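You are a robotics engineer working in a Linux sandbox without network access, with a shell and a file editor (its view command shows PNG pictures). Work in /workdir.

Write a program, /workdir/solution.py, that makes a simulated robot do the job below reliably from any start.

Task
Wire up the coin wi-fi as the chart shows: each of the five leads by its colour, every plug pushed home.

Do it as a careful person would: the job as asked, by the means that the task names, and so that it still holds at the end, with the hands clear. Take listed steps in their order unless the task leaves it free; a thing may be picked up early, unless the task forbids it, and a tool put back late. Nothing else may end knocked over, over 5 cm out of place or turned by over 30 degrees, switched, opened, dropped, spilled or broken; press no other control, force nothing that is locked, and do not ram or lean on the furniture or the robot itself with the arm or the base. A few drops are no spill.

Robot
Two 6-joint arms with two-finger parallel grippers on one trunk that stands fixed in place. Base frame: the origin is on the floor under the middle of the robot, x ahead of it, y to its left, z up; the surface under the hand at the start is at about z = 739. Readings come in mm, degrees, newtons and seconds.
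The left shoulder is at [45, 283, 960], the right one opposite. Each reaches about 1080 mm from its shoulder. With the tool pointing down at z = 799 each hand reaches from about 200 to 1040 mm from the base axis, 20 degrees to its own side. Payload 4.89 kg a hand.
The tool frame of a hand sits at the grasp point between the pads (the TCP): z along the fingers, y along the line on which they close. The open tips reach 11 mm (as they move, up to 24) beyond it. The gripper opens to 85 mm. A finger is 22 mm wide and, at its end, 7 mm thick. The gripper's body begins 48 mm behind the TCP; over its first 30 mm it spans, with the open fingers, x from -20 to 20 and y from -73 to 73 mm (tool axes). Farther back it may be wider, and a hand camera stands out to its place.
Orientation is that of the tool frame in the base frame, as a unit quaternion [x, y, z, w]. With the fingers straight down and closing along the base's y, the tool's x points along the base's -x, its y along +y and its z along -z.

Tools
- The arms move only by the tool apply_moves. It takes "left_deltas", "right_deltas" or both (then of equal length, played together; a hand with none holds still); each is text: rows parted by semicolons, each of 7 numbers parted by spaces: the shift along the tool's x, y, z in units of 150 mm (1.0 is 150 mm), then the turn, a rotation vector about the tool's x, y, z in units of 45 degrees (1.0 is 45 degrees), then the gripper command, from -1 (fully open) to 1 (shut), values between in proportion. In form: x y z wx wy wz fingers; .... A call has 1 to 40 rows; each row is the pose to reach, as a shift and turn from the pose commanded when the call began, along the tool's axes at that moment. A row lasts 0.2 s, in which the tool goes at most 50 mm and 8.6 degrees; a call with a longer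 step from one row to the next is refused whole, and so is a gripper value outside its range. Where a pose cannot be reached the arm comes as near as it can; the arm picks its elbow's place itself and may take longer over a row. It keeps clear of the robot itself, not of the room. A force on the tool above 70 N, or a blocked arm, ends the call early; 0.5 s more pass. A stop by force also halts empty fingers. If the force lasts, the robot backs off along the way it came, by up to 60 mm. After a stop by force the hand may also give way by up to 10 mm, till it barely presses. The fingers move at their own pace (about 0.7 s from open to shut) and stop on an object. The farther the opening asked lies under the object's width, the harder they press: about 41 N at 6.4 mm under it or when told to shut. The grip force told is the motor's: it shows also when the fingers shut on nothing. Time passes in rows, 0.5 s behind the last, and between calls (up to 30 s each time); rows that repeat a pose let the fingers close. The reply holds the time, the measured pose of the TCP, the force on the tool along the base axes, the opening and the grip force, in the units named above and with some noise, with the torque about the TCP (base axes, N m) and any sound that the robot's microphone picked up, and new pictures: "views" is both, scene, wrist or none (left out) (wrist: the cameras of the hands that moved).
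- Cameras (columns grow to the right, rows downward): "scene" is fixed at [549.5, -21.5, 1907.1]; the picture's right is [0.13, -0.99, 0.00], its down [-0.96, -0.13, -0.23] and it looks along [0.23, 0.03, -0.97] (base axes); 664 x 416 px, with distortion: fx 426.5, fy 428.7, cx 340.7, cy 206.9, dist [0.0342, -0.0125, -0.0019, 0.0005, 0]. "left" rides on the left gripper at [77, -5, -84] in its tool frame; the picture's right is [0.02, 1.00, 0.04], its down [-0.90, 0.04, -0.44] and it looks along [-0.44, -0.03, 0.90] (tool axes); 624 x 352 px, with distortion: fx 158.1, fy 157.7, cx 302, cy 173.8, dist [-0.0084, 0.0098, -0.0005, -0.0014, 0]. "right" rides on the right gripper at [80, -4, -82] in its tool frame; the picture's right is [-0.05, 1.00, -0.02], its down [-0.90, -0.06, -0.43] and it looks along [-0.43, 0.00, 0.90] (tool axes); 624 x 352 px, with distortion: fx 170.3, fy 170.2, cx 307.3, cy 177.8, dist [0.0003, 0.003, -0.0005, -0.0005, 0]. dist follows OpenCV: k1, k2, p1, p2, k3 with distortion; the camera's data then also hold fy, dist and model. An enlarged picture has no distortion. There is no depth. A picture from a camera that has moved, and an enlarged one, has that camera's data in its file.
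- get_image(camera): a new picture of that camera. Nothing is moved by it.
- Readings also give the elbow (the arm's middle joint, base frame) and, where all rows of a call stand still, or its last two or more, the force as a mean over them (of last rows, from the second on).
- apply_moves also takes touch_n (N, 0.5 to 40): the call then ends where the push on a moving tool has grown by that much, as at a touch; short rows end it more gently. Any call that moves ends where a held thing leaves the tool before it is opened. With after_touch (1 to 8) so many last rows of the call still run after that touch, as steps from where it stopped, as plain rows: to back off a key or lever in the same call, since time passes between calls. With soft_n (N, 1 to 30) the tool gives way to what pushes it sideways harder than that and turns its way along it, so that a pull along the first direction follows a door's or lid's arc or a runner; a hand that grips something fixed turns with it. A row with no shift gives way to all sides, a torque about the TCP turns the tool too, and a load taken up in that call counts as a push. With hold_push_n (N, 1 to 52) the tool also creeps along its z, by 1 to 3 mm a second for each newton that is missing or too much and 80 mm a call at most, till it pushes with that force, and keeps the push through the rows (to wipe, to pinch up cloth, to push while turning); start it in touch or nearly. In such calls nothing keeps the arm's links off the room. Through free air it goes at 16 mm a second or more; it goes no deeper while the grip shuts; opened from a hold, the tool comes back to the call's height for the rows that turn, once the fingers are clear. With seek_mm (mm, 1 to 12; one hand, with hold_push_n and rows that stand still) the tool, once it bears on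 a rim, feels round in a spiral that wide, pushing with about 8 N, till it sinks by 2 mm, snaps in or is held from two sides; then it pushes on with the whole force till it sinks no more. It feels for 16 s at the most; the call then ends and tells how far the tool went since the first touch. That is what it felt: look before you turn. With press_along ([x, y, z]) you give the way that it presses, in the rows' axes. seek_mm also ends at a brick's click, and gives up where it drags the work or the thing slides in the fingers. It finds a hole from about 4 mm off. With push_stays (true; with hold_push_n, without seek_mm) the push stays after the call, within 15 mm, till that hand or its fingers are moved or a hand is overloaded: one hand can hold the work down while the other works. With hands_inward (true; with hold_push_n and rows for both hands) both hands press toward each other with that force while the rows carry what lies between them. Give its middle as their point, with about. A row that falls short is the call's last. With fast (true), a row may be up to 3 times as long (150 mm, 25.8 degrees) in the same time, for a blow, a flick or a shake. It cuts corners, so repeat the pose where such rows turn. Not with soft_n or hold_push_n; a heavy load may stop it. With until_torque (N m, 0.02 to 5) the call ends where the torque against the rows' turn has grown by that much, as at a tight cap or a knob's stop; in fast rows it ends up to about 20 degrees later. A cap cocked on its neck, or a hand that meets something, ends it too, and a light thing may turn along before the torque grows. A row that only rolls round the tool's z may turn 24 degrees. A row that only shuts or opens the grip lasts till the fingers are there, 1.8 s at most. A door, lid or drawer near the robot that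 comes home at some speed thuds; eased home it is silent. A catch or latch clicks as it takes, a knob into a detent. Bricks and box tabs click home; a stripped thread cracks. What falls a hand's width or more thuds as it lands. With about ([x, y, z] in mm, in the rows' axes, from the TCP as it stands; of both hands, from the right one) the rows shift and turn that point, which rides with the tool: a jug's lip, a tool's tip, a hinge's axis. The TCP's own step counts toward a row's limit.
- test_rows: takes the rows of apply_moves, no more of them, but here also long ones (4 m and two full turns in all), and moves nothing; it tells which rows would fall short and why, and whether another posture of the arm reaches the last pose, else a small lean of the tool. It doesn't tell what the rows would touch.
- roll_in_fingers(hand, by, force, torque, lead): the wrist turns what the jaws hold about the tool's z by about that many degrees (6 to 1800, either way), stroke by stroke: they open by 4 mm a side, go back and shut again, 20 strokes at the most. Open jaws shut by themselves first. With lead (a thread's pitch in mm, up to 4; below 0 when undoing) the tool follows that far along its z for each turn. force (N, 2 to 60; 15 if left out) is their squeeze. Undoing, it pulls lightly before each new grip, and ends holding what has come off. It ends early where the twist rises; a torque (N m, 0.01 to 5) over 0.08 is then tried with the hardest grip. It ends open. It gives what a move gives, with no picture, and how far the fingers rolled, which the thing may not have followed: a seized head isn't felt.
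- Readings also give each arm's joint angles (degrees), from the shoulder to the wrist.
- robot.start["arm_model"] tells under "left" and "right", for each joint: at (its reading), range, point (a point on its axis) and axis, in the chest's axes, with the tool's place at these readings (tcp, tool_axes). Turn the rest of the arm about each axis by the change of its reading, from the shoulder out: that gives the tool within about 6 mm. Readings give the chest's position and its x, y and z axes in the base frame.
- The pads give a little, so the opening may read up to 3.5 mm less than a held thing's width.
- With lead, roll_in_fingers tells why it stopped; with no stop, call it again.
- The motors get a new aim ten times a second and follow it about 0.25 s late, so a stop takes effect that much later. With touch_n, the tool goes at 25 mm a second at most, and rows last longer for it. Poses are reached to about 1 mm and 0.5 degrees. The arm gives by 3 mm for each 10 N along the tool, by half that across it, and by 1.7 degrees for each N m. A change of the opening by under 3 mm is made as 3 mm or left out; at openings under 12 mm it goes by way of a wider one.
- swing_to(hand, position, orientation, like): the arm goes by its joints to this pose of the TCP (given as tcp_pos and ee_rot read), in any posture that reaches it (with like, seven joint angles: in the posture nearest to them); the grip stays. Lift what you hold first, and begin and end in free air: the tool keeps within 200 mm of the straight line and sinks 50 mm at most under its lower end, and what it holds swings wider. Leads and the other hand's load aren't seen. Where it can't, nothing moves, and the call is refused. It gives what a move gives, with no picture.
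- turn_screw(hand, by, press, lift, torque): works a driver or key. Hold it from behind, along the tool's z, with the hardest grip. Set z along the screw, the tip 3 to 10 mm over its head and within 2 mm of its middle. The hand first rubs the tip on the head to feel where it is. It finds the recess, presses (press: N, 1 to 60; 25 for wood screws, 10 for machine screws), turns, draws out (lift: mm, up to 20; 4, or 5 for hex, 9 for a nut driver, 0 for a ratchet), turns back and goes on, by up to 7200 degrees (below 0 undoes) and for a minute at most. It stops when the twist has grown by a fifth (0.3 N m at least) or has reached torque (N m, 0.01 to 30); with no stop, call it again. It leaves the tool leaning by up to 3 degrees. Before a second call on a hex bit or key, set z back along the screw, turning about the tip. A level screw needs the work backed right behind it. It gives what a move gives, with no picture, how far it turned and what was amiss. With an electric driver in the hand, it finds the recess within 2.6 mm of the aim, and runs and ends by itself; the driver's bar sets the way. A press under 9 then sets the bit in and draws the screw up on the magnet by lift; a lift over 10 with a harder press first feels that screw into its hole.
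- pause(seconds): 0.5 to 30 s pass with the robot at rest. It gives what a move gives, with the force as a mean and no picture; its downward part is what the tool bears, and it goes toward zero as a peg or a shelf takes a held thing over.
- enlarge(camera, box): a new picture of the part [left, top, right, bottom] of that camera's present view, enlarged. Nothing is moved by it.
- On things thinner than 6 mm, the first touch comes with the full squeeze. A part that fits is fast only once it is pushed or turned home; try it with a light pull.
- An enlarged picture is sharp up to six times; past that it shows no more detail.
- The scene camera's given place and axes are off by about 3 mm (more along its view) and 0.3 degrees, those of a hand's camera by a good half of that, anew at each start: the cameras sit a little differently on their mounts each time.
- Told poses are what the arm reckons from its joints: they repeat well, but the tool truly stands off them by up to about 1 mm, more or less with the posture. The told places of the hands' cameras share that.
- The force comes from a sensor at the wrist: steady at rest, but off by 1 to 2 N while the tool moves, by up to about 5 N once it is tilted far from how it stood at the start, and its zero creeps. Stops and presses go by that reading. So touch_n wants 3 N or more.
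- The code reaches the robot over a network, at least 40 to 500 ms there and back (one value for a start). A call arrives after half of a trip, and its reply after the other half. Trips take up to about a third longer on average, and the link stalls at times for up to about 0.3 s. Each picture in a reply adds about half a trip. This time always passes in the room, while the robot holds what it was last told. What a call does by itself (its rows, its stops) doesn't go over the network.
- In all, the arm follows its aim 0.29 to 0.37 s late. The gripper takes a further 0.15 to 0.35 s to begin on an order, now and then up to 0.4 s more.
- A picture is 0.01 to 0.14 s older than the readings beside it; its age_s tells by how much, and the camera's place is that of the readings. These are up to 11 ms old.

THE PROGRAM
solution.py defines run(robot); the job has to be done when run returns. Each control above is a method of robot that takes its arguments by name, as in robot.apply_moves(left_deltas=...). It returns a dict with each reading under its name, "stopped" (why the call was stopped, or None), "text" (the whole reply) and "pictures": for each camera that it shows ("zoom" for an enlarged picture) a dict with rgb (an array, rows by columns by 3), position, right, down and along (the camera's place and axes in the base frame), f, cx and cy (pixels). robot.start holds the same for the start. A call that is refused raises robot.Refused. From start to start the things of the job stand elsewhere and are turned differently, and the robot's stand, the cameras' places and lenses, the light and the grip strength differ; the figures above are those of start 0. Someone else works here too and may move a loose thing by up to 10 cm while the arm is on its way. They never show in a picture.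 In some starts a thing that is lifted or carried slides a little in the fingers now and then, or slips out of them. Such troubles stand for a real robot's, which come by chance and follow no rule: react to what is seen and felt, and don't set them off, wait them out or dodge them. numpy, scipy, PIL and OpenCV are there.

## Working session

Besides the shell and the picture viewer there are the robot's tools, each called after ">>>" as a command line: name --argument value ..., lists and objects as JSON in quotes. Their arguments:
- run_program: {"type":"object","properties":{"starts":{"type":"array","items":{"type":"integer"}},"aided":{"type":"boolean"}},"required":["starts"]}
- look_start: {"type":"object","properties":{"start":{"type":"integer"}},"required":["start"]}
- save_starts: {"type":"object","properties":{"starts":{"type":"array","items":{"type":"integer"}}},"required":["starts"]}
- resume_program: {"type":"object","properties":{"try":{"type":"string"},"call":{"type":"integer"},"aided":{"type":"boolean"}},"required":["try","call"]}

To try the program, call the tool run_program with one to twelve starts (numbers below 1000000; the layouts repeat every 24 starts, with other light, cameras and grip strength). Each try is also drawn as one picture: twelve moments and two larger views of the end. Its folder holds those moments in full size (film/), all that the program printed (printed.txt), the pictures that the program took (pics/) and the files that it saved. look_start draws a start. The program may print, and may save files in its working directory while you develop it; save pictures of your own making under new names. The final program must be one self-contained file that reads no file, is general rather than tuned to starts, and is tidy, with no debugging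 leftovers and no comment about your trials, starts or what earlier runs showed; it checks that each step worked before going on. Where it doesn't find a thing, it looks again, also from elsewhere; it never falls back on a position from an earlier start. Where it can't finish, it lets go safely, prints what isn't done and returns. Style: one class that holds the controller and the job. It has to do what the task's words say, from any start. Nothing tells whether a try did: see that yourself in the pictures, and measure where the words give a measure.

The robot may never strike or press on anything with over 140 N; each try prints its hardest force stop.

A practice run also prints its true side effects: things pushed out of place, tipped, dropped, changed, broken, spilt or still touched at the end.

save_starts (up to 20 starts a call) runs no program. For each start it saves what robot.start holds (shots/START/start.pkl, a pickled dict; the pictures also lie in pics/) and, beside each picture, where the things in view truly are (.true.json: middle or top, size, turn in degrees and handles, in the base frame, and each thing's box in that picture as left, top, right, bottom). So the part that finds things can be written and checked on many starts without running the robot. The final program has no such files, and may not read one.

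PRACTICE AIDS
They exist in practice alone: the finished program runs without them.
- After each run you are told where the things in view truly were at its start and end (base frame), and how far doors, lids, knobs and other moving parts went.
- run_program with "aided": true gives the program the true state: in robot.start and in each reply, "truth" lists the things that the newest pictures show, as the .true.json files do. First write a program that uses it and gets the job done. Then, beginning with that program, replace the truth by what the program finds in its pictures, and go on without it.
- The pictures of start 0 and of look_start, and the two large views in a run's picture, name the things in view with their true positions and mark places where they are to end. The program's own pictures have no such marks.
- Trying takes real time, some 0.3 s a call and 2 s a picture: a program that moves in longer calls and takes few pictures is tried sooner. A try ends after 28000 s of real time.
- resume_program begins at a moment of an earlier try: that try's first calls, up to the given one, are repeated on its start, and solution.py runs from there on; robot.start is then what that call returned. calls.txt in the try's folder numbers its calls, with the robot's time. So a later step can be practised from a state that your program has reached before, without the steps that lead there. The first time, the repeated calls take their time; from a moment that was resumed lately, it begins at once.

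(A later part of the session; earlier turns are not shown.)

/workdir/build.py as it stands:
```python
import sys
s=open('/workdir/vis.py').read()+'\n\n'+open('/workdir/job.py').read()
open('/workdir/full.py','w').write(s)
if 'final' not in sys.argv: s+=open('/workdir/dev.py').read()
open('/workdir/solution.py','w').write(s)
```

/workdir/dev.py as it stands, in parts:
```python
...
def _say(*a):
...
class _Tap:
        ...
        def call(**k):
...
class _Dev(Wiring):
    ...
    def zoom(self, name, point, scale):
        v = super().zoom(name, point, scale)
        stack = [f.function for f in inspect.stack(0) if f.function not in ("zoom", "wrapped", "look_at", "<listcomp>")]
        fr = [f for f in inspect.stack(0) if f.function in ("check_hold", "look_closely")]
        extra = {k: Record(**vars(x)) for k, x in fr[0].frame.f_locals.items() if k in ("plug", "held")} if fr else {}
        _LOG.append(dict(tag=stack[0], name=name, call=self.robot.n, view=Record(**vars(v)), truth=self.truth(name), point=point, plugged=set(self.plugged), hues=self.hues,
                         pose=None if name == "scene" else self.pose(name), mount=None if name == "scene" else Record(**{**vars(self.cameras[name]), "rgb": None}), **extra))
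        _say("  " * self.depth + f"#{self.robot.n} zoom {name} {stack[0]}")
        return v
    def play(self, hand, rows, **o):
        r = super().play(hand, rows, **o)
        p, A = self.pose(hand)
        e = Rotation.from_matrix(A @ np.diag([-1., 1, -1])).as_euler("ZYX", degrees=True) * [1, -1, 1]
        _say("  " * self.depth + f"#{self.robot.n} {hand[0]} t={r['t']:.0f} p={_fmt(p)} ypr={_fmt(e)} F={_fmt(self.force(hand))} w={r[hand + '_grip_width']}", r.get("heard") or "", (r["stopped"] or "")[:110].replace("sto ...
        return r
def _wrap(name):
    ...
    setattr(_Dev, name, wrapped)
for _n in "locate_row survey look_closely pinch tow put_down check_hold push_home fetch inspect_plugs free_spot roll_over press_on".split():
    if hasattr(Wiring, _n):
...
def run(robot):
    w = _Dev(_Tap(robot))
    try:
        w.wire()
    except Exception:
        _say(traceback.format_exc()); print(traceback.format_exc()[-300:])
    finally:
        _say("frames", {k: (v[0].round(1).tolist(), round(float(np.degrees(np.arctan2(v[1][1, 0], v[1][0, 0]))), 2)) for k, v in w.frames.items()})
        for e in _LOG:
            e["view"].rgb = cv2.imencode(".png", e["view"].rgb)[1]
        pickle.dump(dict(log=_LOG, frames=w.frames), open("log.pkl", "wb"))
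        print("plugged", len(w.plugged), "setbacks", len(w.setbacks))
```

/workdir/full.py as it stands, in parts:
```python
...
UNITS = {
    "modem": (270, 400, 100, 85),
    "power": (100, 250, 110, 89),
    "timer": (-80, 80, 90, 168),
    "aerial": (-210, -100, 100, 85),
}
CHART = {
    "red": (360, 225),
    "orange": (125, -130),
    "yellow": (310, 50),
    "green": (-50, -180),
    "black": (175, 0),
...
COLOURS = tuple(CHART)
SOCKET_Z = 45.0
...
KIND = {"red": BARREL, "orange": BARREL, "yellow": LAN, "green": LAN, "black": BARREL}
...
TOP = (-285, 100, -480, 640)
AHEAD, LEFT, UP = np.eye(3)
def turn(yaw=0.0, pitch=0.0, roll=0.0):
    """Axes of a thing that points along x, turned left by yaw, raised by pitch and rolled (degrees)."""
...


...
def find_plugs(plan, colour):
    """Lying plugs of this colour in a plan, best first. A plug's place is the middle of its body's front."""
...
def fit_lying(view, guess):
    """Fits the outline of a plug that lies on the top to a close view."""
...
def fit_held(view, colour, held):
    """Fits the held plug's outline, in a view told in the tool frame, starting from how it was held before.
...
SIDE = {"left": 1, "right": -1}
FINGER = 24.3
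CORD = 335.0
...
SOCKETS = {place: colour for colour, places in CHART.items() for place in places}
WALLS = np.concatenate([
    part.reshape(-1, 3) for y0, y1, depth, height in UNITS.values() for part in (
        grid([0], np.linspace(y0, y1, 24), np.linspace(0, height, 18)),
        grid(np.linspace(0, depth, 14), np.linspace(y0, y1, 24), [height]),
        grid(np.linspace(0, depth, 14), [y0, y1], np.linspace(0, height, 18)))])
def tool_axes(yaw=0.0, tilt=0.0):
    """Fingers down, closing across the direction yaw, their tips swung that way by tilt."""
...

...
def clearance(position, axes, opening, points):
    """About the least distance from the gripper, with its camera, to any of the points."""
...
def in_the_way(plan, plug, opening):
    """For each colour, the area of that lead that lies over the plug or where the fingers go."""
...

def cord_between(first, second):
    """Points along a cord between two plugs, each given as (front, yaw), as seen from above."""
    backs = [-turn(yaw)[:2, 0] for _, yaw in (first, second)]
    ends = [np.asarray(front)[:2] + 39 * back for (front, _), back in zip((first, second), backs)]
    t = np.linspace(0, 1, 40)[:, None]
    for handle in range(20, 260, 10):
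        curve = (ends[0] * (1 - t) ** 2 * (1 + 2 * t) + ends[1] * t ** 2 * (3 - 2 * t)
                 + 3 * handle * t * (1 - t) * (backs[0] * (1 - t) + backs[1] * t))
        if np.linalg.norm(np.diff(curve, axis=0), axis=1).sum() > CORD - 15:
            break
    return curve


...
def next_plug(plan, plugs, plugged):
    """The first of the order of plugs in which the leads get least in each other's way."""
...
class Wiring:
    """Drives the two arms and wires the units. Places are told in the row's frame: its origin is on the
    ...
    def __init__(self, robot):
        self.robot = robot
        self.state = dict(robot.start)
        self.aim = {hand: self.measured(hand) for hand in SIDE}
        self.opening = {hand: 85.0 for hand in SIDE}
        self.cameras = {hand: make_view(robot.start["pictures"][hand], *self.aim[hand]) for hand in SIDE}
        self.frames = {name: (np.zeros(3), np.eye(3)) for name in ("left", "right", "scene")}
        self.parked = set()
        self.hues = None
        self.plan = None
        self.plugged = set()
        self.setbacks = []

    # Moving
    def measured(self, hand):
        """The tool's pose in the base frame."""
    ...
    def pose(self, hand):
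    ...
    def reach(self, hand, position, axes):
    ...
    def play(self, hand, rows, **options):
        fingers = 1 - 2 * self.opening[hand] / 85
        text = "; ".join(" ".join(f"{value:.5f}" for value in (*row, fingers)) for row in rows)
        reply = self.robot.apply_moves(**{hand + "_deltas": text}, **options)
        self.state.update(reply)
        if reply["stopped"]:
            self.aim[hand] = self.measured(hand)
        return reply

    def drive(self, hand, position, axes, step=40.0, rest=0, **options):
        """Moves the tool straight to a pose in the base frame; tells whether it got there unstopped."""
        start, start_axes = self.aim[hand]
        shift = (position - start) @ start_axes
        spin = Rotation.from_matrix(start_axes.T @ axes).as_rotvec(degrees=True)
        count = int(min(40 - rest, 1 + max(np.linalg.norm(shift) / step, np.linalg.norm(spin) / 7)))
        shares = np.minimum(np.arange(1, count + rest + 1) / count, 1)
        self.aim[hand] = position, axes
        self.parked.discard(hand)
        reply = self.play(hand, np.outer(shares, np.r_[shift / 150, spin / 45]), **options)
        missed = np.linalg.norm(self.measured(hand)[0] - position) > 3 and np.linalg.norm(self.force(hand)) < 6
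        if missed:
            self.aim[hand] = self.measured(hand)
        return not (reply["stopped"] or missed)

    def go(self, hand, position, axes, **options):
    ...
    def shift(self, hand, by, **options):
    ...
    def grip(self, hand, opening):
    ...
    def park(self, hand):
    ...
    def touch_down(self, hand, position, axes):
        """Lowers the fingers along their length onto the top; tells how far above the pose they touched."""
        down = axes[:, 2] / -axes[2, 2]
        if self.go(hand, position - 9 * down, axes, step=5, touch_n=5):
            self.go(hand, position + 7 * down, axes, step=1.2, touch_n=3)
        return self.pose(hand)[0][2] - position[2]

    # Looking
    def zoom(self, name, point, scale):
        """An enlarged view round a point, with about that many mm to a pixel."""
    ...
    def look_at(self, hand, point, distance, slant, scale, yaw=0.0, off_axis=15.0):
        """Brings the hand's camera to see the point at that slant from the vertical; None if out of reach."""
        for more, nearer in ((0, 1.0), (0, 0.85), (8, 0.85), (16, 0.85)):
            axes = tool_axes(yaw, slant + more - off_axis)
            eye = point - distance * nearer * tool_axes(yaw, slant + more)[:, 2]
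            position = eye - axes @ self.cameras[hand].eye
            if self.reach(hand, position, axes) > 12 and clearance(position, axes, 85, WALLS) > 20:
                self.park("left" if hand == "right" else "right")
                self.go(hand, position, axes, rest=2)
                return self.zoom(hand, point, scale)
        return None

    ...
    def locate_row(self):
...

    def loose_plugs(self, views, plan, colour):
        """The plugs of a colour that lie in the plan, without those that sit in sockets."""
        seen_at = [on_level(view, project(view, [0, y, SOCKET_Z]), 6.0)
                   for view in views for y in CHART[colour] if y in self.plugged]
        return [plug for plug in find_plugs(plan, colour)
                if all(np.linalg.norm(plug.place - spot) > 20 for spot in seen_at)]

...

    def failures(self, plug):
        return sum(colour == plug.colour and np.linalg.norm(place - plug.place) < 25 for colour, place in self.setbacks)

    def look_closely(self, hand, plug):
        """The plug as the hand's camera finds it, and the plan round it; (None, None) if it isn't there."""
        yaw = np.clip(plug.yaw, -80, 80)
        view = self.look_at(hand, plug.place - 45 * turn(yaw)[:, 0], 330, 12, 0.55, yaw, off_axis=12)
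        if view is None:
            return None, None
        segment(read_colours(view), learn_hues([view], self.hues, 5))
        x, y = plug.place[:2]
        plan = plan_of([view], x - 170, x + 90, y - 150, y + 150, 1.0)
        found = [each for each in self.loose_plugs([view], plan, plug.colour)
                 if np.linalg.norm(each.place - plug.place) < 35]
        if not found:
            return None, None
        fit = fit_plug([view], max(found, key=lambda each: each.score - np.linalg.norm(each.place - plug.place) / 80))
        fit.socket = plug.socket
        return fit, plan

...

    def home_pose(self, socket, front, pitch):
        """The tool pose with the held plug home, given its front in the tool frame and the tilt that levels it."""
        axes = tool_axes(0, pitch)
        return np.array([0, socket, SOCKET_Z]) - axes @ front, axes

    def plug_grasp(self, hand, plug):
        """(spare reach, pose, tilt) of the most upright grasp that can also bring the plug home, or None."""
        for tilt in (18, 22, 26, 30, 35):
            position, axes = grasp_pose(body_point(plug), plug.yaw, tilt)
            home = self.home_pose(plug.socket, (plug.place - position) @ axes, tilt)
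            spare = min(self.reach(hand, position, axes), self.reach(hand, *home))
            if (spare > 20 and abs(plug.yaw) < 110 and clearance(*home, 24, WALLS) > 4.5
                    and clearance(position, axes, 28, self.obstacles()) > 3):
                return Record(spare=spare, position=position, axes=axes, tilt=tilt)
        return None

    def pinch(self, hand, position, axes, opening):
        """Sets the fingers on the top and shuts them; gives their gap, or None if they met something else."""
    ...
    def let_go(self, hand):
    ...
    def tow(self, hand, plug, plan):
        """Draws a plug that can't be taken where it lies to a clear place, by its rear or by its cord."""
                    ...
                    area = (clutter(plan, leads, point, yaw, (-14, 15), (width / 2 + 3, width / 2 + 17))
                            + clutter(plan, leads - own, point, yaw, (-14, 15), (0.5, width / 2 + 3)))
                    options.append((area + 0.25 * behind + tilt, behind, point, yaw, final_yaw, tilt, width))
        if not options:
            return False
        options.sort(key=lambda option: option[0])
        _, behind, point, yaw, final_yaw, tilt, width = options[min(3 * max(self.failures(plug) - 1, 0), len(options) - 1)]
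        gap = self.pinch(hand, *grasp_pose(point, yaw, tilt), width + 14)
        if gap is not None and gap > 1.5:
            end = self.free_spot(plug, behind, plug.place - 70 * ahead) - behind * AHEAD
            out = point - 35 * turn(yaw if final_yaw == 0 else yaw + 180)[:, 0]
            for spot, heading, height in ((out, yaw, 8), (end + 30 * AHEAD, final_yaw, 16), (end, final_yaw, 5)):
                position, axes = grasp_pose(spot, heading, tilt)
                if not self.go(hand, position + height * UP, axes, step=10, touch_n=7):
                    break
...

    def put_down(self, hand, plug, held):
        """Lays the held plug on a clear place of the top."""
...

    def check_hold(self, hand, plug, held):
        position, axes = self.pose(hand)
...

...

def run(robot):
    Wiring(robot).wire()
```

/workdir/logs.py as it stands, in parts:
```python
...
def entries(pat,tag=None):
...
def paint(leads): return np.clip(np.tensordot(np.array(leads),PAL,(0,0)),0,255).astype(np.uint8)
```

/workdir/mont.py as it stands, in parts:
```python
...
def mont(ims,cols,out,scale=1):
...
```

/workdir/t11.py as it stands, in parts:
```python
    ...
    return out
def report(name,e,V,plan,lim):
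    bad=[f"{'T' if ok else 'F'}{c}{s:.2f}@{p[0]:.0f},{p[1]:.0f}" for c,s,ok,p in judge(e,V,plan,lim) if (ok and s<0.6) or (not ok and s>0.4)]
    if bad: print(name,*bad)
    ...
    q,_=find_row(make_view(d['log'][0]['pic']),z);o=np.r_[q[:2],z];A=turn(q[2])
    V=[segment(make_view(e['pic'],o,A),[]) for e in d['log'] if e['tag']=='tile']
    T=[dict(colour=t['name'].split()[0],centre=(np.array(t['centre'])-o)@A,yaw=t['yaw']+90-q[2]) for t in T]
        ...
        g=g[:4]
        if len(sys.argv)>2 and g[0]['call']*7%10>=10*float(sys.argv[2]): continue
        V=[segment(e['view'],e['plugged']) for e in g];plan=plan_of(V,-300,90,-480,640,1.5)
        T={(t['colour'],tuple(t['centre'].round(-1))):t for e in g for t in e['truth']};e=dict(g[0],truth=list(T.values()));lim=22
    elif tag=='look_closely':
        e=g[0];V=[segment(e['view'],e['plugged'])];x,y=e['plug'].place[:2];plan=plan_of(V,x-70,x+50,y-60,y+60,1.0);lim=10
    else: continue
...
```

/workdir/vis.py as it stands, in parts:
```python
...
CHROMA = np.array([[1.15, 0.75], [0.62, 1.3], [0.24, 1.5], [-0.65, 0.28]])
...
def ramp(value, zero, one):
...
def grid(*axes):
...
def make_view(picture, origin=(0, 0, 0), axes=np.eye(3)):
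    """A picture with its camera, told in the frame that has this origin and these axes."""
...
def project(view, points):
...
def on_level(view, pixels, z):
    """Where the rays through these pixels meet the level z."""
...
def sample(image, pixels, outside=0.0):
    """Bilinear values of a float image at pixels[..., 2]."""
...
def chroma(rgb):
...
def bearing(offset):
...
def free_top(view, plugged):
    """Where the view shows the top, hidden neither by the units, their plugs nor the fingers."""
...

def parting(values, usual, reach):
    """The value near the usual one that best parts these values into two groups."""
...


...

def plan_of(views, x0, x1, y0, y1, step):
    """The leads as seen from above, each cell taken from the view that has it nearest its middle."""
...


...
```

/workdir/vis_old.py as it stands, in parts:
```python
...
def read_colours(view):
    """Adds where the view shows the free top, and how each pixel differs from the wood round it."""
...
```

View /workdir/v/a.png

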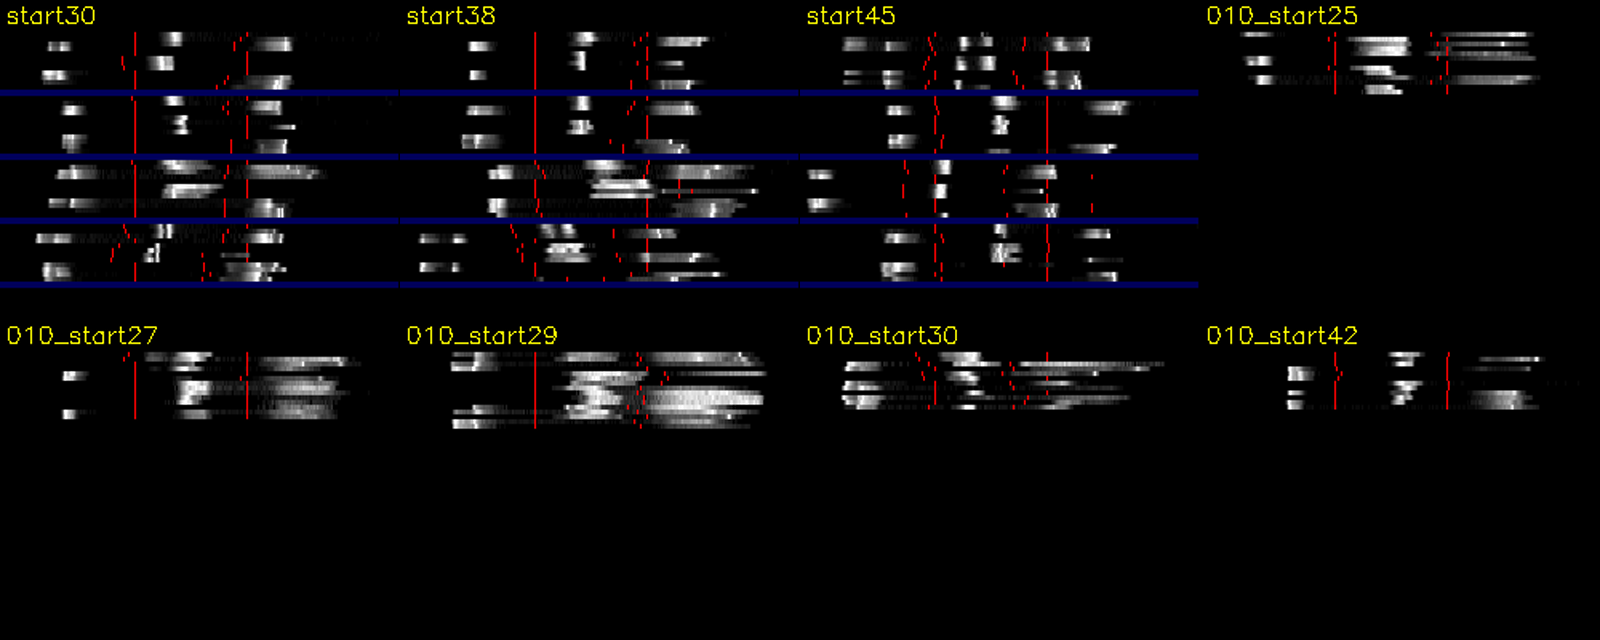

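```bash
cd /workdir && python - <<'EOF'
s=open('vis.py').read()
a=s.index('def parting(');b=s.index('def plan_of(')
new='''def read_colours(view, plugged):
    """Adds how each pixel differs from the wood round it, and the tint of the most vivid pixels near it:
    about 0 for red, 1 for pure yellow and more for green."""
    height, width = view.rgb.shape[:2]
    view.top = free_top(view, plugged)
    view.scale = np.linalg.norm(on_level(view, [width / 2, height / 2], 0.0) - view.eye) / view.f[0]
    rgb = cv2.GaussianBlur(view.rgb.astype(np.float32), (0, 0), 0.7)
    wood = np.median(rgb[view.top] if view.top.any() else rgb.reshape(-1, 3), 0)
    shrink = min(1.0, view.scale / 3)
    small = cv2.resize(np.where(view.top[..., None], rgb, wood), None, fx=shrink, fy=shrink,
                       interpolation=cv2.INTER_AREA)
    around = cv2.medianBlur(small.round().astype(np.uint8), 21).astype(np.float32)
    around = cv2.resize(cv2.GaussianBlur(around, (0, 0), 1.5), (width, height))
    view.wood = chroma(wood)
    view.offset = chroma(rgb) - chroma(around)
    view.light = rgb.max(2) / (around.max(2) + 1)
    view.vivid = (np.linalg.norm(view.offset, axis=2) * ramp(view.light, 0.2, 0.35)
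                  * ramp(abs(bearing(view.offset)), 150, 135))
    weight = (view.vivid ** 4 + 1e-9).astype(np.float32)[..., None]
    pure = cv2.GaussianBlur(np.concatenate([rgb * weight, weight], 2), (0, 0), max(0.6 / view.scale, 0.9))
    r, g, b = np.moveaxis(pure[..., :3] / pure[..., 3:], 2, 0)
    view.tint, view.clipped = (g - b) / np.maximum(r - b, 1e-3), ramp(r, 240, 252)
    return view


def learn_tints(views):
    """The tints of the red, the orange and the yellow lead, from views that together show all three."""
    values = np.concatenate([view.tint[view.top & (view.vivid > 0.4) & (view.light > 0.6) & (view.tint < 1.1)]
                             for view in views])
    shifts = np.arange(-0.2, 0.21, 0.01)
    counts = np.array([[(abs(values - tint - shift) < 0.06).sum() for tint in TINTS] for shift in shifts])
    tints = TINTS + shifts[np.argmax(np.log(counts + 20).sum(1) - abs(shifts))]
    return np.array([np.percentile(np.r_[values[abs(values - tint) < 0.14], tint], 35) for tint in tints])


def disc(view, radius):
    return cv2.getStructuringElement(cv2.MORPH_ELLIPSE, (2 * int(0.5 + radius / view.scale) + 1,) * 2)


def segment(view, tints):
    """Adds view.leads: for each colour, how surely each pixel of the free top shows that lead (0 to 1)."""
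    named = np.interp(view.tint, [*tints, 2.2], [0, 1, 2, 3]) - 0.25 * view.clipped
    leads = []
    for k, (usual, least) in enumerate(zip(bearing(CHROMA - view.wood), (0.3, 0.19, 0.18, 0.36))):
        off = bearing(view.offset) - usual
        off += np.clip(-off, 0, 25 * ramp(view.light, 0.95, 1.05))
        like = (np.rint(named) == k) * ramp(abs(off), 50, 35)
        vivid = view.vivid[view.top & (like > 0.5) & (view.vivid > 1.3 * least)]
        half = np.clip(0.5 * np.percentile(vivid, 60), least, 0.42) if len(vivid) > 30 else 0.4
        leads.append((ramp(view.vivid / half, 0.65, 1.35) * like).astype(np.float32))
    shine = (view.light > 1.0) * (1 - sum(leads))
    leads = [np.maximum(lead, shine * cv2.morphologyEx(lead, cv2.MORPH_CLOSE, disc(view, 2.5))) for lead in leads]
    greyer, rest = -(view.offset @ view.wood) / (view.wood @ view.wood), ramp(sum(leads), 1, 0)
    core = (ramp(view.light, 0.7, 0.55) * ramp(greyer, 0.2, 0.45) * rest).astype(np.float32)
    leads.append(cv2.dilate(core, disc(view, 1.3)) * ramp(view.light, 0.78, 0.58) * rest)
    view.leads = [(mask * view.top).astype(np.float32) for mask in leads]
    return view


'''
s=s[:a]+new+s[b:]
s=s.replace('TOP = (','TINTS = np.array([0.08, 0.42, 0.72])\nTOP = (')
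open('vis.py','w').write(s)
t=open('t11.py').read()
t=t.replace("V=[segment(make_view(e['pic'],o,A),[]) for e in d['log'] if e['tag']=='tile']","V=[read_colours(make_view(e['pic'],o,A),[]) for e in d['log'] if e['tag']==sys.argv[2]];tt=learn_tints(V);V=[segment(v,tt) for v in V];print(f[9:16],(tt*100).round())")
t=t.replace("V=[segment(e['view'],e['plugged']) for e in g];","V=[read_colours(e['view'],e['plugged']) for e in g];TT.setdefault(run,learn_tints(V));V=[segment(v,TT[run]) for v in V];").replace("if len(sys.argv)>2 and g[0]","if run in TT and len(sys.argv)>2 and g[0]")
t=t.replace("V=[segment(e['view'],e['plugged'])]","V=[segment(read_colours(e['view'],e['plugged']),TT[run])]").replace("def report(","TT={}\ndef report(")
open('t11.py','w').write(t)
EOF
python build.py; timeout 280 python -u t11.py 007 top > o1.txt & timeout 500 python -u t11.py '010_*' 0.3; wait; cat o1.txt
```

```text
start25 r 52 To0.39@-122,-2
start25 s 90 Fb0.58@-51,188
start25 s 140 Fb0.66@-53,184
start25 s 190 Fb0.66@-53,184
start25 l 232 Fb0.43@-57,175
start27 s 146 Fg0.82@-90,-9 Tg0.00@-90,-42
start27 r 219 Fb0.45@-75,2
start29 s 46 Fo0.48@-163,24 Fb0.62@-164,21
start29 s 96 Fo0.54@-157,21 Fb0.54@-162,23
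start29 r 126 Fo0.53@-107,-24
start29 s 146 Fo0.40@-39,130 Fb0.46@-156,204
start29 s 196 Fo0.40@-39,130 Fb0.46@-156,204
start29 r 249 Fo0.42@-43,125
start29 s 286 Fo0.48@-126,-6 Fb0.52@-115,-11
start29 r 291 Fb0.48@-119,-10
start30 s 19 Fo0.42@-172,-99
start30 l 77 Ty0.52@-90,220
start30 l 102 Tr0.50@-130,328
start30 s 186 Fo0.41@-95,73 Fb0.63@-100,193
start30 r 283 Fo0.41@-95,80
start42 r 168 Fo0.47@-99,-140
start42 r 243 Fb0.45@-143,111
start42 r 268 Fb0.40@-137,119
start25 [ 1. 35. 71.]
start27 [ 7. 42. 73.]
start29 [ 5. 41. 69.]
start29 Fb0.41@-153,-24
start30 [-0. 32. 65.]
start31 [ 8. 42. 71.]
start31 Fb0.53@-177,42
start32 [ 9. 41. 69.]
start32 Fb0.42@-169,104
start34 [15. 52. 82.]
start34 Fy0.55@-124,81
start38 [-8. 36. 70.]
start40 [12. 35. 66.]
start40 Fo0.43@-153,64 Fb0.46@-150,68
start42 [15. 47. 79.]
start42 Tb0.56@-41,91
start44 [-10.  29.  62.]
start45 [14. 48. 81.]
start45 Fb0.49@-102,48
```

```bash
cd /workdir && python - <<'EOF'
s=open('vis.py').read()
s=s.replace("leads.append((ramp(view.vivid / half, 0.65, 1.35) * like).astype(np.float32))","leads.append((ramp(view.vivid * (1 + glare) / half, 0.65, 1.35) * like).astype(np.float32))")
s=s.replace("""    leads = []
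    for k, (usual""","""    glare = ramp(view.light, 1.05, 1.25)
    leads = []
    for k, (usual""").replace("""        off = bearing(view.offset) - usual
        off += np.clip(-off, 0, 25 * ramp(view.light, 0.95, 1.05))
        like = (np.rint(named) == k) * ramp(abs(off), 50, 35)
""","""        like = (np.rint(named) == k) * ramp(abs(bearing(view.offset) - usual) - 30 * ramp(view.light, 0.95, 1.05), 50, 35)
""")
open('vis.py','w').write(s)
EOF
cat > show.py <<'EOF'
"""show.py run:call[,x,y] ... : picture and segmentation of logged zooms (with x,y: a crop from above)"""
from logs import *
from full import *
import sys
ims=[];crop=False
for a in sys.argv[1:]:
    run,c=a.split(':');c=[float(x) for x in c.split(',')];E=[];tt=None;first=[]
    for e in entries(run):
        if e['tag']=='survey' and len(first)<3: first.append(e['view'])
        if e['call']==c[0]: break
    tt=e.get('tints');tt=learn_tints([read_colours(v,[]) for v in first]) if tt is None else tt
    v=segment(read_colours(e['view'],e['plugged']),tt);s=paint(v.leads);s[~v.top]=70;pair=[v.rgb[:352,:624],s[:352,:624]]
    if len(c)>1:
        crop=True;px=project(v,grid(c[1]-np.arange(-70,70,.5),c[2]-np.arange(-70,70,.5),[6])[:,:,0]);pair=[sample(x.astype(np.float32),px).astype(np.uint8) for x in(v.rgb,s)]
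    ims+=[x[:,:,::-1].copy() for x in pair];cv2.putText(ims[-1],a,(3,14),0,0.5,(255,255,255),1)
mont(ims,min(len(ims),6 if crop else 4),'v/a.png',0.8 if crop else 0.7)
EOF
python build.py; timeout 280 python -u t11.py 007 top | grep -v '\[' > o1.txt & timeout 200 python show.py 010_start25:52,-122,-2 010_start30:77,-90,220 010_start30:102,-130,328; wait; cat o1.txt
```

```text
start29 Fb0.41@-153,-24
start31 Fb0.53@-177,42
start32 Fb0.42@-169,104
start34 Fy0.55@-124,81
start40 Fo0.43@-153,64 Fb0.46@-150,68
start42 Tb0.56@-41,91
start45 Fb0.49@-102,48
```

View /workdir/v/a.png

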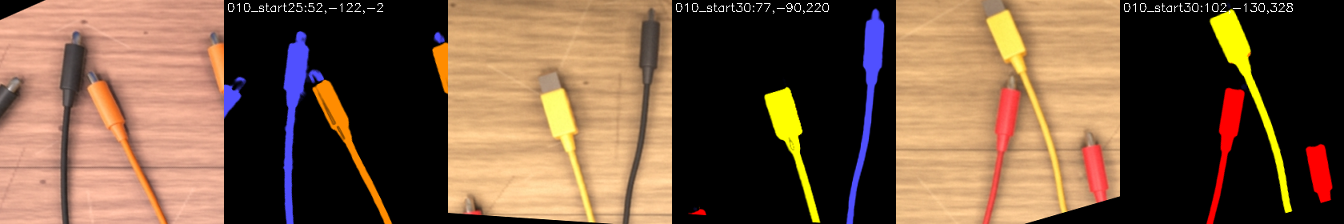

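```bash
cd /workdir && cp job.py job_old.py && python - <<'EOF'
s=open('job.py').read()
def sub(a,b,new):
    global s
    i=s.index(a);j=s.index(b,i+1)
    s=s[:i]+new+s[j:]
s=s.replace('''        self.hues = None
        self.plan = None
        self.plugged = set()
        self.setbacks = []
''','''        self.tints = None
        self.plan = None
        self.plugged = {}
        self.setbacks = []
        self.tows = dict.fromkeys(COLOURS, 0)
''')
sub('        self.state.update(reply)','    def drive(','''        self.state.update({"heard": ""}, **reply)
        if reply["stopped"]:
            self.aim[hand] = self.measured(hand)
        return not reply["stopped"]

''')
s=s.replace('self.state.update({"heard": ""}, **reply)','self.state = {**self.state, "heard": "", **reply}')
sub('        reply = self.play(hand, np.outer(shares','    def go(','''        if not self.play(hand, np.outer(shares, np.r_[shift / 150, spin / 45]), **options):
            return False
        if np.linalg.norm(shift) < 8 or np.linalg.norm(self.force(hand)) > 5:
            return True
        now, now_axes = self.measured(hand)
        arrived = np.linalg.norm(now - position) < 8
        share = 0.5 if arrived else 1.0
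        lag = Rotation.from_matrix(axes.T @ now_axes).as_rotvec()
        self.aim[hand] = position + share * (now - position), axes @ Rotation.from_rotvec(share * lag).as_matrix()
        return arrived

''')
sub('        if self.go(hand, position - 9 * down','        return self.pose(hand)[0][2]','''        self.go(hand, position - 9 * down, axes, step=5, touch_n=5)
        if not self.state["stopped"]:
            self.go(hand, position + 7 * down, axes, step=1.2, touch_n=3)
''')
sub('    def loose_plugs(','    def failures(','''    def hand_for(self, point):
        """The hand that is out already if it reaches well over the point, else the one that reaches best."""
        return max(SIDE, key=lambda hand: min(self.reach(hand, point + 380 * UP - 50 * AHEAD, tool_axes()), 60)
                   + 15 * (hand not in self.parked))

    def top_views(self, viewpoint):
        """Views that together show the top in front of the row, from one of three viewpoints."""
        if viewpoint == 1:
            for hand in SIDE:
                self.park(hand)
            return [self.zoom("scene", np.array([-120.0, y, 0]), 0.8) for y in (-260, -40, 180, 420)]
        places, slant = ((-190, 100, 390), 8) if viewpoint == 0 else ((-300, -50, 220, 480), 28)
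        spots = [np.array([-125.0, y, 0]) for y in places][::1 if "left" in self.parked else -1]
        return [self.look_at(self.hand_for(spot), spot, 470, slant, 0.95, off_axis=8) for spot in spots]

    def survey(self, viewpoint):
        """The loose plugs, each with the socket that it is to go into."""
        views = [read_colours(view, self.plugged) for view in self.top_views(viewpoint) if view]
        if self.tints is None and views:
            self.tints = learn_tints(views)
        self.plan = plan_of([segment(view, self.tints) for view in views], -300, 90, *TOP[2:], 1.5)
        plugs = []
        for colour, sockets in CHART.items():
            free = sorted(set(sockets) - set(self.plugged))
            found = find_plugs(self.plan, colour) if free else []
            found = sorted(found, key=lambda plug: 0.06 * self.failures(plug) - plug.score)[:len(free)]
            if len(found) == 2:
                left = sum(turn(plug.yaw)[:, 1] for plug in found) + [0, 0.3, 0]
                found.sort(key=lambda plug: plug.place @ left)
            elif found:
                free.sort(key=lambda y: abs(y - found[0].place[1]))
            for plug, socket in zip(found, free):
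                plug.socket = socket
                plug.doubt = (2 * max(self.failures(plug) - 1, 0) + 5 * (len(found) < len(free))
                              + 10 * ramp(plug.score, 0.55, 0.3))
                plugs.append(plug)
        return plugs

''')
sub('        segment(read_colours(view), learn_hues','        fit.socket = plug.socket','''        segment(read_colours(view, self.plugged), self.tints)
        x, y = plug.place[:2]
        plan = plan_of([view], x - 170, x + 90, y - 150, y + 150, 1.0)
        found = [each for each in find_plugs(plan, plug.colour) if np.linalg.norm(each.place - plug.place) < 40]
        if not found:
            return None, None
        fit = fit_lying(view, max(found, key=lambda each: each.score - np.linalg.norm(each.place - plug.place) / 100))
''')
sub('    def home_pose(','    def plug_grasp(','''    def home_pose(self, socket, held):
        """The tool pose with the held plug home."""
        axes = tool_axes(0, held.tilt)
        return np.array([0, socket, SOCKET_Z]) - axes @ held.front, axes

''')
s=s.replace("self.home_pose(plug.socket, (plug.place - position) @ axes, tilt)","self.home_pose(plug.socket, Record(front=(plug.place - position) @ axes, tilt=tilt))")
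s=s.replace('''        if gap is not None and gap > 1.5:
            end =''','''        if gap is not None and gap > 1.5:
            self.tows[plug.colour] += 1
            end =''')
sub('    def check_hold(','def run(robot)','''    def holds(self, hand, colour):
        return abs(self.state[hand + "_grip_width"] - KIND[colour].width) < 1.5

    def check_hold(self, hand, plug, held):
        """Shows the held plug to the camera in front of its socket; gives the hold, or None if it won't do."""
        stop = np.array([-85, plug.socket, 72])
        if not self.go(hand, stop - tool_axes() @ held.front, tool_axes(), step=20, touch_n=8, rest=1):
            return None
        view, mount = self.zoom(hand, stop - 18 * AHEAD, 0.16), self.cameras[hand]
        view.eye, view.axes = mount.eye, mount.axes
        seen = fit_held(view, plug.colour, held)
        home = self.home_pose(plug.socket, seen)
        fit = seen.score > 0.25 and clearance(*home, 22, WALLS) > 0 and self.reach(hand, *home) > 3
        return seen if fit and self.holds(hand, plug.colour) else None

    def ease_off(self, hand, keep=0.0):
        """Gives way to the force on the tool, but for that share of the push along the plug."""
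        self.shift(hand, 0.2 * self.force(hand) * [1 - keep, 0.75, 1], step=2.0)

    def push(self, hand, socket, held):
        """Pushes the held plug in, harder step by step; tells whether it snapped home."""
        nose = KIND[SOCKETS[socket]].nose
        for _ in range(16):
            force = self.force(hand)
            if "snap" in str(self.state["heard"]):
                self.shift(hand, 1.0 * AHEAD)
                self.ease_off(hand)
                return True
            if -force[0] > (18 if self.gap(hand, held) > nose - 2 else 48):
                break
            self.shift(hand, 2.5 * AHEAD + 0.1 * force * [0, 1, 1], step=1.0)
        self.ease_off(hand)
        return False

    def gap(self, hand, held):
        position, axes = self.pose(hand)
        return -(position + axes @ held.front)[0]

    def resists_pull(self, hand, held):
        """Draws the held plug back lightly; tells whether it is fast in its socket."""
        fast = not self.shift(hand, -5 * AHEAD, step=0.3, touch_n=3) and self.gap(hand, held) < 3
        self.ease_off(hand)
        return fast

    def push_home(self, hand, plug, held):
        """Feels the held plug into its socket and pushes it home; backs off and tells so if that fails."""
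        kind = KIND[plug.colour]
        home, axes = self.home_pose(plug.socket, held)
        before = home - (kind.nose + 5) * AHEAD
        if (self.go(hand, before + [-10, 0, 22], axes, step=10, touch_n=10)
                and self.go(hand, before, axes, step=5, touch_n=8, rest=1) and self.holds(hand, plug.colour)):
            self.shift(hand, before - self.pose(hand)[0])
            self.shift(hand, home - before, step=1.0, touch_n=3.5)
            if self.gap(hand, held) > kind.nose - 3:
                self.ease_off(hand)
                self.play(hand, np.zeros((3, 6)), hold_push_n=9, seek_mm=4, press_along=list(axes[0]),
                          about=list(held.front + kind.nose * axes[0]))
                self.aim[hand] = self.measured(hand)
            if self.push(hand, plug.socket, held) or self.resists_pull(hand, held):
                return True
        self.shift(hand, -20 * AHEAD, step=3, touch_n=15)
        return False

    def fetch(self, plug):
        """Takes one loose plug to its socket, or at least to a place where it can be taken."""
        def spare(hand):
            grasp = self.plug_grasp(hand, plug)
            return 1000 + min(grasp.spare, 150) - 4 * grasp.tilt if grasp else self.reach(hand, plug.place, tool_axes())

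        hand = max(SIDE, key=lambda hand: spare(hand) + 0.01 * self.reach(hand, plug.place, tool_axes()))
        plug, plan = self.look_closely(hand, plug)
        if plug is None:
            return False
        grasp, width = self.plug_grasp(hand, plug), KIND[plug.colour].width
        openings = [width + more for more in (18, 14, 10)
                    if in_the_way(plan, plug, width + more).sum() < 15 + 15 * self.tows[plug.colour] ** 2]
        if grasp is None or not openings or self.failures(plug) % 3 == 2:
            return self.tow(hand, plug, plan)
        if self.pinch(hand, grasp.position, grasp.axes, openings[0]) is None or not self.holds(hand, plug.colour):
            self.let_go(hand)
            return False
        position, axes = self.pose(hand)
        held = Record(front=(plug.place - position) @ axes * [1, 0, 1], tilt=grasp.tilt)
        self.go(hand, position - 70 * axes[:, 2], axes, step=10, touch_n=8)
        for _ in range(3):
            seen = self.check_hold(hand, plug, held)
            if seen is None:
                break
            held = seen
            if self.push_home(hand, plug, held):
                self.plugged[plug.socket] = hand, held
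                self.let_go(hand)
                return True
        self.put_down(hand, plug, held)
        return False

    def press_on(self, socket):
        """Feels for the plug in a socket and pushes it home once more; tells whether it is fast."""
        hand, held = self.plugged[socket]
        position, axes = self.home_pose(socket, held)
        self.park(OTHER[hand])
        self.opening[hand] = KIND[SOCKETS[socket]].width + 12
        self.go(hand, position - 130 * axes[:, 2], axes)
        fast = False
        if self.go(hand, position - 3 * AHEAD, axes, step=5, touch_n=5):
            self.grip(hand, 0)
            fast = self.holds(hand, SOCKETS[socket]) and (self.push(hand, socket, held) or self.gap(hand, held) > 0)
        self.let_go(hand)
        return fast

    def inspect_plugs(self):
        """The sockets whose plug doesn't look home."""
        doubtful = []
        for group in ((360, 310, 225), (175, 125, 50, 0), (-50, -130, -180))[::-1 if "left" in self.parked else 1]:
            spot = np.array([-30, np.mean(group), SOCKET_Z])
            view = self.look_at(self.hand_for(spot), spot, 340, 12, 0.45, off_axis=12)
            if view is not None:
                segment(read_colours(view, ()), self.tints)
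            doubtful += [socket for socket in group if view is None or not looks_home(view, socket)]
        return doubtful

    def wire(self):
        """Plugs in lead after lead till all ten plugs are seen or felt to be home."""
        for hand in SIDE:
            self.park(hand)
        if not self.locate_row():
            return
        misses = 0
        for _ in range(40):
            plugs = self.survey(misses // 2 % 3)
            plug = next_plug(self.plan, plugs, self.plugged) if plugs else None
            if plug and self.fetch(plug):
                misses = 0
            else:
                misses += 1
                self.setbacks += [(plug.colour, plug.place)] if plug else []
            if len(self.plugged) == len(SOCKETS):
                for socket in self.inspect_plugs():
                    if not self.press_on(socket):
                        del self.plugged[socket]
            if len(self.plugged) == len(SOCKETS) or misses > 11:
                break

    def finish(self):
        """Lets go, takes the hands clear and tells what isn't done."""
        for hand in SIDE:
            if self.opening[hand] == 0:
                self.let_go(hand)
            self.park(hand)
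        for socket, colour in SOCKETS.items():
            if socket not in self.plugged:
                unit = next(name for name, (y0, y1, _, _) in UNITS.items() if y0 < socket < y1)
                print(f"Not done: the {colour} lead is not plugged into the {unit} unit.")


''')
s=s[:s.index('def run(robot)')]+'''def run(robot):
    wiring = Wiring(robot)
    try:
        wiring.wire()
    except robot.Refused as refusal:
        print(f"Stopped, as the robot refused a call: {refusal}")
    wiring.finish()
'''
s=s.replace('FINGER = 24.3','OTHER = {"left": "right", "right": "left"}\nFINGER = 24.3').replace('self.park("left" if hand == "right" else "right")','self.park(OTHER[hand])')
s=s.replace('''def cord_between(''','''def looks_home(view, socket):
    """Whether a view from above shows the socket's plug in it, with its body against the unit."""
    plug = fit_lying(view, Record(colour=SOCKETS[socket], place=np.array([0, socket, SOCKET_Z]), yaw=0, score=1))
    body = plug.place + grid(np.arange(-27, -17), np.arange(-4, 5), [0]).reshape(-1, 3)
    shown = sample(view.leads[COLOURS.index(plug.colour)], project(view, body)).mean()
    return shown > 0.6 and plug.place[0] > -3 and abs(plug.place[1] - socket) < 5 and abs(plug.yaw) < 10


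def cord_between(''')
open('job.py','w').write(s)

d=open('dev.py').read()
d=d.replace("hues=self.hues","tints=self.tints").replace('("zoom", "wrapped", "look_at", "<listcomp>")','("zoom", "wrapped", "look_at", "<listcomp>", "top_views")')
d=d.replace("        r = super().play(hand, rows, **o)\n","        ok = super().play(hand, rows, **o)\n        r = self.state\n").replace('''.split(";")[0])
        return r''','''.split(";")[0], "SEEK" if "seek_mm" in o else "")
        return ok''')
d=d.replace("        w.wire()\n","        w.wire()\n        w.finish()\n").replace('cv2.imencode(".png", e["view"].rgb)[1]','cv2.imencode(".jpg", e["view"].rgb, [cv2.IMWRITE_JPEG_QUALITY, 97, cv2.IMWRITE_JPEG_SAMPLING_FACTOR, cv2.IMWRITE_JPEG_SAMPLING_FACTOR_444])[1]')
d=d.replace("free_spot roll_over press_on","free_spot roll_over press_on resists_pull")
d=d.replace("def run(robot):","""_lh = looks_home
def looks_home(view, socket):
    r = _lh(view, socket)
    p = fit_lying(view, Record(colour=SOCKETS[socket], place=np.array([0, socket, SOCKET_Z]), yaw=0, score=1))
    _say(f"    home? {socket} {p.place[0]:.1f},{p.place[1] - socket:.1f},{p.yaw:.0f} {r}")
    return r
def run(robot):""")
open('dev.py','w').write(d)
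EOF
cat > summ.py <<'EOF'
import sys,re,glob
brief='-b' in sys.argv
for d in sys.argv[1:]:
    if d[0]=='-': continue
    L=open(d+'/log.txt').read().split('\n');out=None;ctx=[];homes=[];n=0
    print('==',d)
    for l in L:
        t=l.strip()
        if t.startswith('> '): ctx.append(t.split()[1])
        if t.startswith('> fetch'):
            m=re.search(r'colour=(\w+) place=\[(.*?), (.*?), .*?yaw=(\S+) score=(\S+).*socket=(\S+)',t);out=f'{m[1][0]}{m[6]} ({float(m[2]):.0f},{float(m[3]):.0f},{float(m[4]):.0f}) {m[5][1:]}';first=True
        if t.startswith('> press_on'): out='PRESS_ON '+t.split()[2];first=True
        if t.startswith('#') and out is not None:
            if first: out=t.split()[0]+' '+out;first=False
            m=re.search(r'p=\[(.*?), (.*?), (.*?)\] ypr=\[(.*?), (.*?), (.*?)\] F=\[(.*?), (.*?), (.*?)\] w=(\S+)(.*)',t)
            if m:
                rest=m[11]
                if ctx[-1] in('push_home','press_on'):
                    n+=1
                    if n==3: x0,y0,z0=float(m[1])+5+(12.5 if out.split()[1][0] in 'yg' else 9.5),float(m[2]),float(m[3])
                    if 'SEEK' in rest: out+=f' seek[{float(m[1])-x0:.1f},{float(m[2])-y0:.1f},{float(m[3])-z0:.1f} {rest.split(":")[-1][:9].strip()}]'
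                    elif n==4: out+=f' @{float(m[1])-x0:.1f}'
                    elif n>4: out+=f' {-float(m[7]):.0f}'
                    if 'snap' in rest: out+=f'*({float(m[1])-x0:.1f},{float(m[2])-y0:.1f},{float(m[3])-z0:.1f})'
                    if 'TOUCH' in rest and n!=4: out+=' TOUCH'
                elif 'TOUCH' in rest and ctx[-1] not in('pinch','put_down'): out+=f' TOUCH@{ctx[-1]}'
                elif rest.strip() and 'TOUCH' not in rest: out+=' !'+rest.strip()[:50]
        elif t.startswith('#') and re.search(r' w=\S+\s+\S',t): print('  !',t[:200])
        if t.startswith('> push_home') or t.startswith('> press_on'): n=0
        if t.startswith('> push_home'): m=re.search(r'tilt=([-\d.]+) score=0([\d.]+)',t);out+=f' {t.split()[2][1]} t{float(m[1]):.0f} {m[2]}'
        if t.split()[:2] in (['>','tow'],['>','put_down'],['>','roll_over'],['>','resists_pull']): out=(out or '')+' '+t.split()[1].upper()
        if t.startswith('< pinch'): out+=' w'+t.split()[2][:4]
        if t.startswith('< look_closely [None'): out+=' NOTSEEN'
        if t.startswith('< check_hold None'): out+=' NOHOLD'
        if t.startswith('< fetch') or t.startswith('< press_on'):
            out+='' if 'True' in t else ' FAIL'
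            if not brief or re.search('[A-Z]{3}|!',out.replace('SEEK','')): print(out)
            out=None
        if t.startswith('> survey') and '[0]' not in t: print('  ',t)
        if t.startswith('home?'): homes.append(t.split()[2].split(',')[0]+('' if 'True' in t else '?'+t[6:]))
        if t.startswith('< inspect'): print('  home',*homes);homes=[]
        if t.startswith('Traceback') or 'Error' in t or t.startswith('< locate_row F'): print(t[:200])
        if t.startswith('< '): ctx.pop()
EOF
python build.py && python -c "import solution" && python -m pyflakes full.py 2>/dev/null; rm -f log.txt
```

```text
(no output)
```

>>> run_program --starts '[25,30,32,34]' --aided true

```text
start 25: the program ran to its end; ended at 1584 s after 765 calls; force stops 0; side effects: none; picture: runs/011_start25/film.png
truly, at the start (base frame, mm): red lead middle [594.0, 431.0, 748.0]; red plug middle [700.0, 506.0, 751.0], turned -57.0 degrees; red plug middle [675.0, 402.0, 751.0], turned -51.0 degrees; yellow lead middle [663.0, 267.0, 748.0]; yellow plug middle [769.0, 327.0, 751.0], turned -84.0 degrees; yellow plug middle [763.0, 227.0, 751.0], turned -81.0 degrees; black lead middle [658.0, 87.0, 748.0]; black plug middle [740.0, 102.0, 751.0], turned -116.0 degrees; black plug middle [774.0, 60.0, 751.0], turned -86.0 degrees; orange lead middle [692.0, -60.0, 748.0]; orange plug middle [755.0, 34.0, 751.0], turned -52.0 degrees; orange plug middle [793.0, -33.0, 751.0], turned -62.0 degrees; green lead middle [667.0, -156.0, 749.0]; green plug middle [778.0, -183.0, 751.0], turned -107.0 degrees; green plug middle [729.0, -239.0, 751.0], turned -118.0 degrees
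truly, at the end (base frame, mm): red lead middle [700.0, 330.0, 770.0]; red plug middle [783.0, 406.0, 791.0], turned -78.0 degrees; red plug middle [810.0, 274.0, 790.0], turned -79.0 degrees; yellow lead middle [746.0, 216.0, 771.0]; yellow plug middle [795.0, 357.0, 790.0], turned -77.0 degrees; yellow plug middle [847.0, 103.0, 790.0], turned -79.0 degrees; black lead middle [747.0, 121.0, 767.0]; black plug middle [820.0, 225.0, 789.0], turned -78.0 degrees; black plug middle [856.0, 54.0, 790.0], turned -78.0 degrees; orange lead middle [778.0, 35.0, 770.0]; orange plug middle [830.0, 175.0, 789.0], turned -75.0 degrees; orange plug middle [881.0, -72.0, 790.0], turned -82.0 degrees; green lead middle [783.0, -75.0, 768.0]; green plug middle [868.0, 5.0, 790.0], turned -78.0 degrees; green plug middle [894.0, -122.0, 790.0], turned -78.0 degrees
Not done: the orange lead is not plugged into the aerial unit.
plugged 9 setbacks 19

start 30: the program ran to its end; ended at 2247 s after 949 calls; force stops 0; side effects: none; picture: runs/011_start30/film.png
truly, at the start (base frame, mm): red lead middle [598.0, 140.0, 749.0]; red plug middle [712.0, 175.0, 751.0], turned -90.0 degrees; red plug middle [686.0, 115.0, 752.0], turned -70.0 degrees; yellow lead middle [671.0, 87.0, 748.0]; yellow plug middle [760.0, 184.0, 751.0], turned -57.0 degrees; yellow plug middle [770.0, 76.0, 751.0], turned -64.0 degrees; black lead middle [699.0, -18.0, 748.0]; black plug middle [820.0, 26.0, 751.0], turned -85.0 degrees; black plug middle [781.0, -63.0, 751.0], turned -84.0 degrees; orange lead middle [765.0, -213.0, 748.0]; orange plug middle [852.0, -131.0, 751.0], turned -71.0 degrees; orange plug middle [877.0, -277.0, 751.0], turned -101.0 degrees;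 green lead middle [728.0, -306.0, 748.0]; green plug middle [880.0, -309.0, 751.0], turned -99.0 degrees; green plug middle [749.0, -393.0, 751.0], turned -117.0 degrees
truly, at the end (base frame, mm): red lead middle [737.0, 143.0, 770.0]; red plug middle [822.0, 224.0, 790.0], turned -81.0 degrees; red plug middle [844.0, 91.0, 790.0], turned -81.0 degrees; yellow lead middle [776.0, 36.0, 774.0]; yellow plug middle [833.0, 175.0, 790.0], turned -79.0 degrees; yellow plug middle [873.0, -81.0, 790.0], turned -82.0 degrees; black lead middle [774.0, -59.0, 766.0]; black plug middle [852.0, 41.0, 790.0], turned -80.0 degrees; black plug middle [879.0, -131.0, 790.0], turned -82.0 degrees; orange lead middle [802.0, -146.0, 775.0]; orange plug middle [859.0, -9.0, 790.0], turned -77.0 degrees; orange plug middle [900.0, -260.0, 791.0], turned -80.0 degrees; green lead middle [802.0, -263.0, 769.0]; green plug middle [889.0, -181.0, 790.0], turned -80.0 degrees; green plug middle [910.0, -308.0, 790.0], turned -81.0 degrees
Not done: the orange lead is not plugged into the power unit.
plugged 9 setbacks 7

start 32: the program ran to its end; ended at 1939 s after 957 calls; force stops 0; side effects: none; picture: runs/011_start32/film.png
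truly, at the start (base frame, mm): red lead middle [758.0, 151.0, 736.0]; red plug middle [836.0, 205.0, 739.0], turned -102.0 degrees; red plug middle [878.0, 121.0, 739.0], turned -81.0 degrees; yellow lead middle [715.0, 34.0, 736.0]; yellow plug middle [813.0, 26.0, 739.0], turned -153.0 degrees; yellow plug middle [753.0, -102.0, 739.0], turned -152.0 degrees; black lead middle [623.0, -210.0, 738.0]; black plug middle [735.0, -167.0, 739.0], turned -114.0 degrees; black plug middle [705.0, -302.0, 740.0], turned -107.0 degrees; orange lead middle [684.0, -276.0, 736.0]; orange plug middle [796.0, -270.0, 739.0], turned -92.0 degrees; orange plug middle [768.0, -328.0, 739.0], turned -88.0 degrees; green lead middle [549.0, -408.0, 736.0]; green plug middle [651.0, -363.0, 739.0], turned -84.0 degrees; green plug middle [655.0, -461.0, 739.0], turned -93.0 degrees
truly, at the end (base frame, mm): red lead middle [789.0, 12.0, 757.0]; red plug middle [898.0, 60.0, 778.0], turned -99.0 degrees; red plug middle [872.0, -71.0, 778.0], turned -104.0 degrees; yellow lead middle [788.0, -99.0, 764.0]; yellow plug middle [891.0, 11.0, 778.0], turned -101.0 degrees; yellow plug middle [838.0, -243.0, 779.0], turned -102.0 degrees; black lead middle [753.0, -191.0, 757.0]; black plug middle [862.0, -120.0, 778.0], turned -102.0 degrees; black plug middle [826.0, -291.0, 778.0], turned -102.0 degrees; orange lead middle [754.0, -278.0, 754.0]; orange plug middle [852.0, -169.0, 778.0], turned -101.0 degrees; orange plug middle [800.0, -418.0, 778.0], turned -103.0 degrees; green lead middle [708.0, -383.0, 758.0]; green plug middle [818.0, -341.0, 779.0], turned -101.0 degrees; green plug middle [791.0, -468.0, 779.0], turned -102.0 degrees
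Not done: the red lead is not plugged into the modem unit.
Not done: the red lead is not plugged into the power unit.
plugged 8 setbacks 4

start 34: the program ran to its end; ended at 879 s after 447 calls; force stops 0; side effects: none; picture: runs/011_start34/film.png
truly, at the start (base frame, mm): red lead middle [705.0, 168.0, 751.0]; red plug middle [748.0, 243.0, 751.0], turned -62.0 degrees; red plug middle [802.0, 236.0, 751.0], turned -34.0 degrees; yellow lead middle [696.0, 119.0, 752.0]; yellow plug middle [837.0, 134.0, 751.0], turned -90.0 degrees; yellow plug middle [737.0, 48.0, 753.0], turned -100.0 degrees; black lead middle [698.0, 39.0, 749.0]; black plug middle [795.0, 91.0, 751.0], turned -78.0 degrees; black plug middle [804.0, 4.0, 751.0], turned -84.0 degrees; orange lead middle [683.0, -107.0, 749.0]; orange plug middle [781.0, -86.0, 751.0], turned -108.0 degrees; orange plug middle [785.0, -152.0, 751.0], turned -106.0 degrees; green lead middle [611.0, -152.0, 750.0]; green plug middle [729.0, -99.0, 751.0], turned -86.0 degrees; green plug middle [696.0, -199.0, 751.0], turned -72.0 degrees
truly, at the end (base frame, mm): red lead middle [768.0, 235.0, 769.0]; red plug middle [868.0, 297.0, 791.0], turned -92.0 degrees; red plug middle [863.0, 162.0, 789.0], turned -93.0 degrees; yellow lead middle [791.0, 117.0, 780.0]; yellow plug middle [868.0, 246.0, 790.0], turned -92.0 degrees; yellow plug middle [858.0, -13.0, 790.0], turned -93.0 degrees; black lead middle [766.0, 31.0, 768.0]; black plug middle [861.0, 112.0, 790.0], turned -93.0 degrees; black plug middle [854.0, -63.0, 790.0], turned -92.0 degrees; orange lead middle [780.0, -62.0, 768.0]; orange plug middle [859.0, 61.0, 790.0], turned -89.0 degrees; orange plug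 middle [849.0, -193.0, 791.0], turned -93.0 degrees; green lead middle [753.0, -172.0, 769.0]; green plug middle [854.0, -113.0, 790.0], turned -92.0 degrees; green plug middle [849.0, -243.0, 790.0], turned -92.0 degrees
plugged 10 setbacks 0
```

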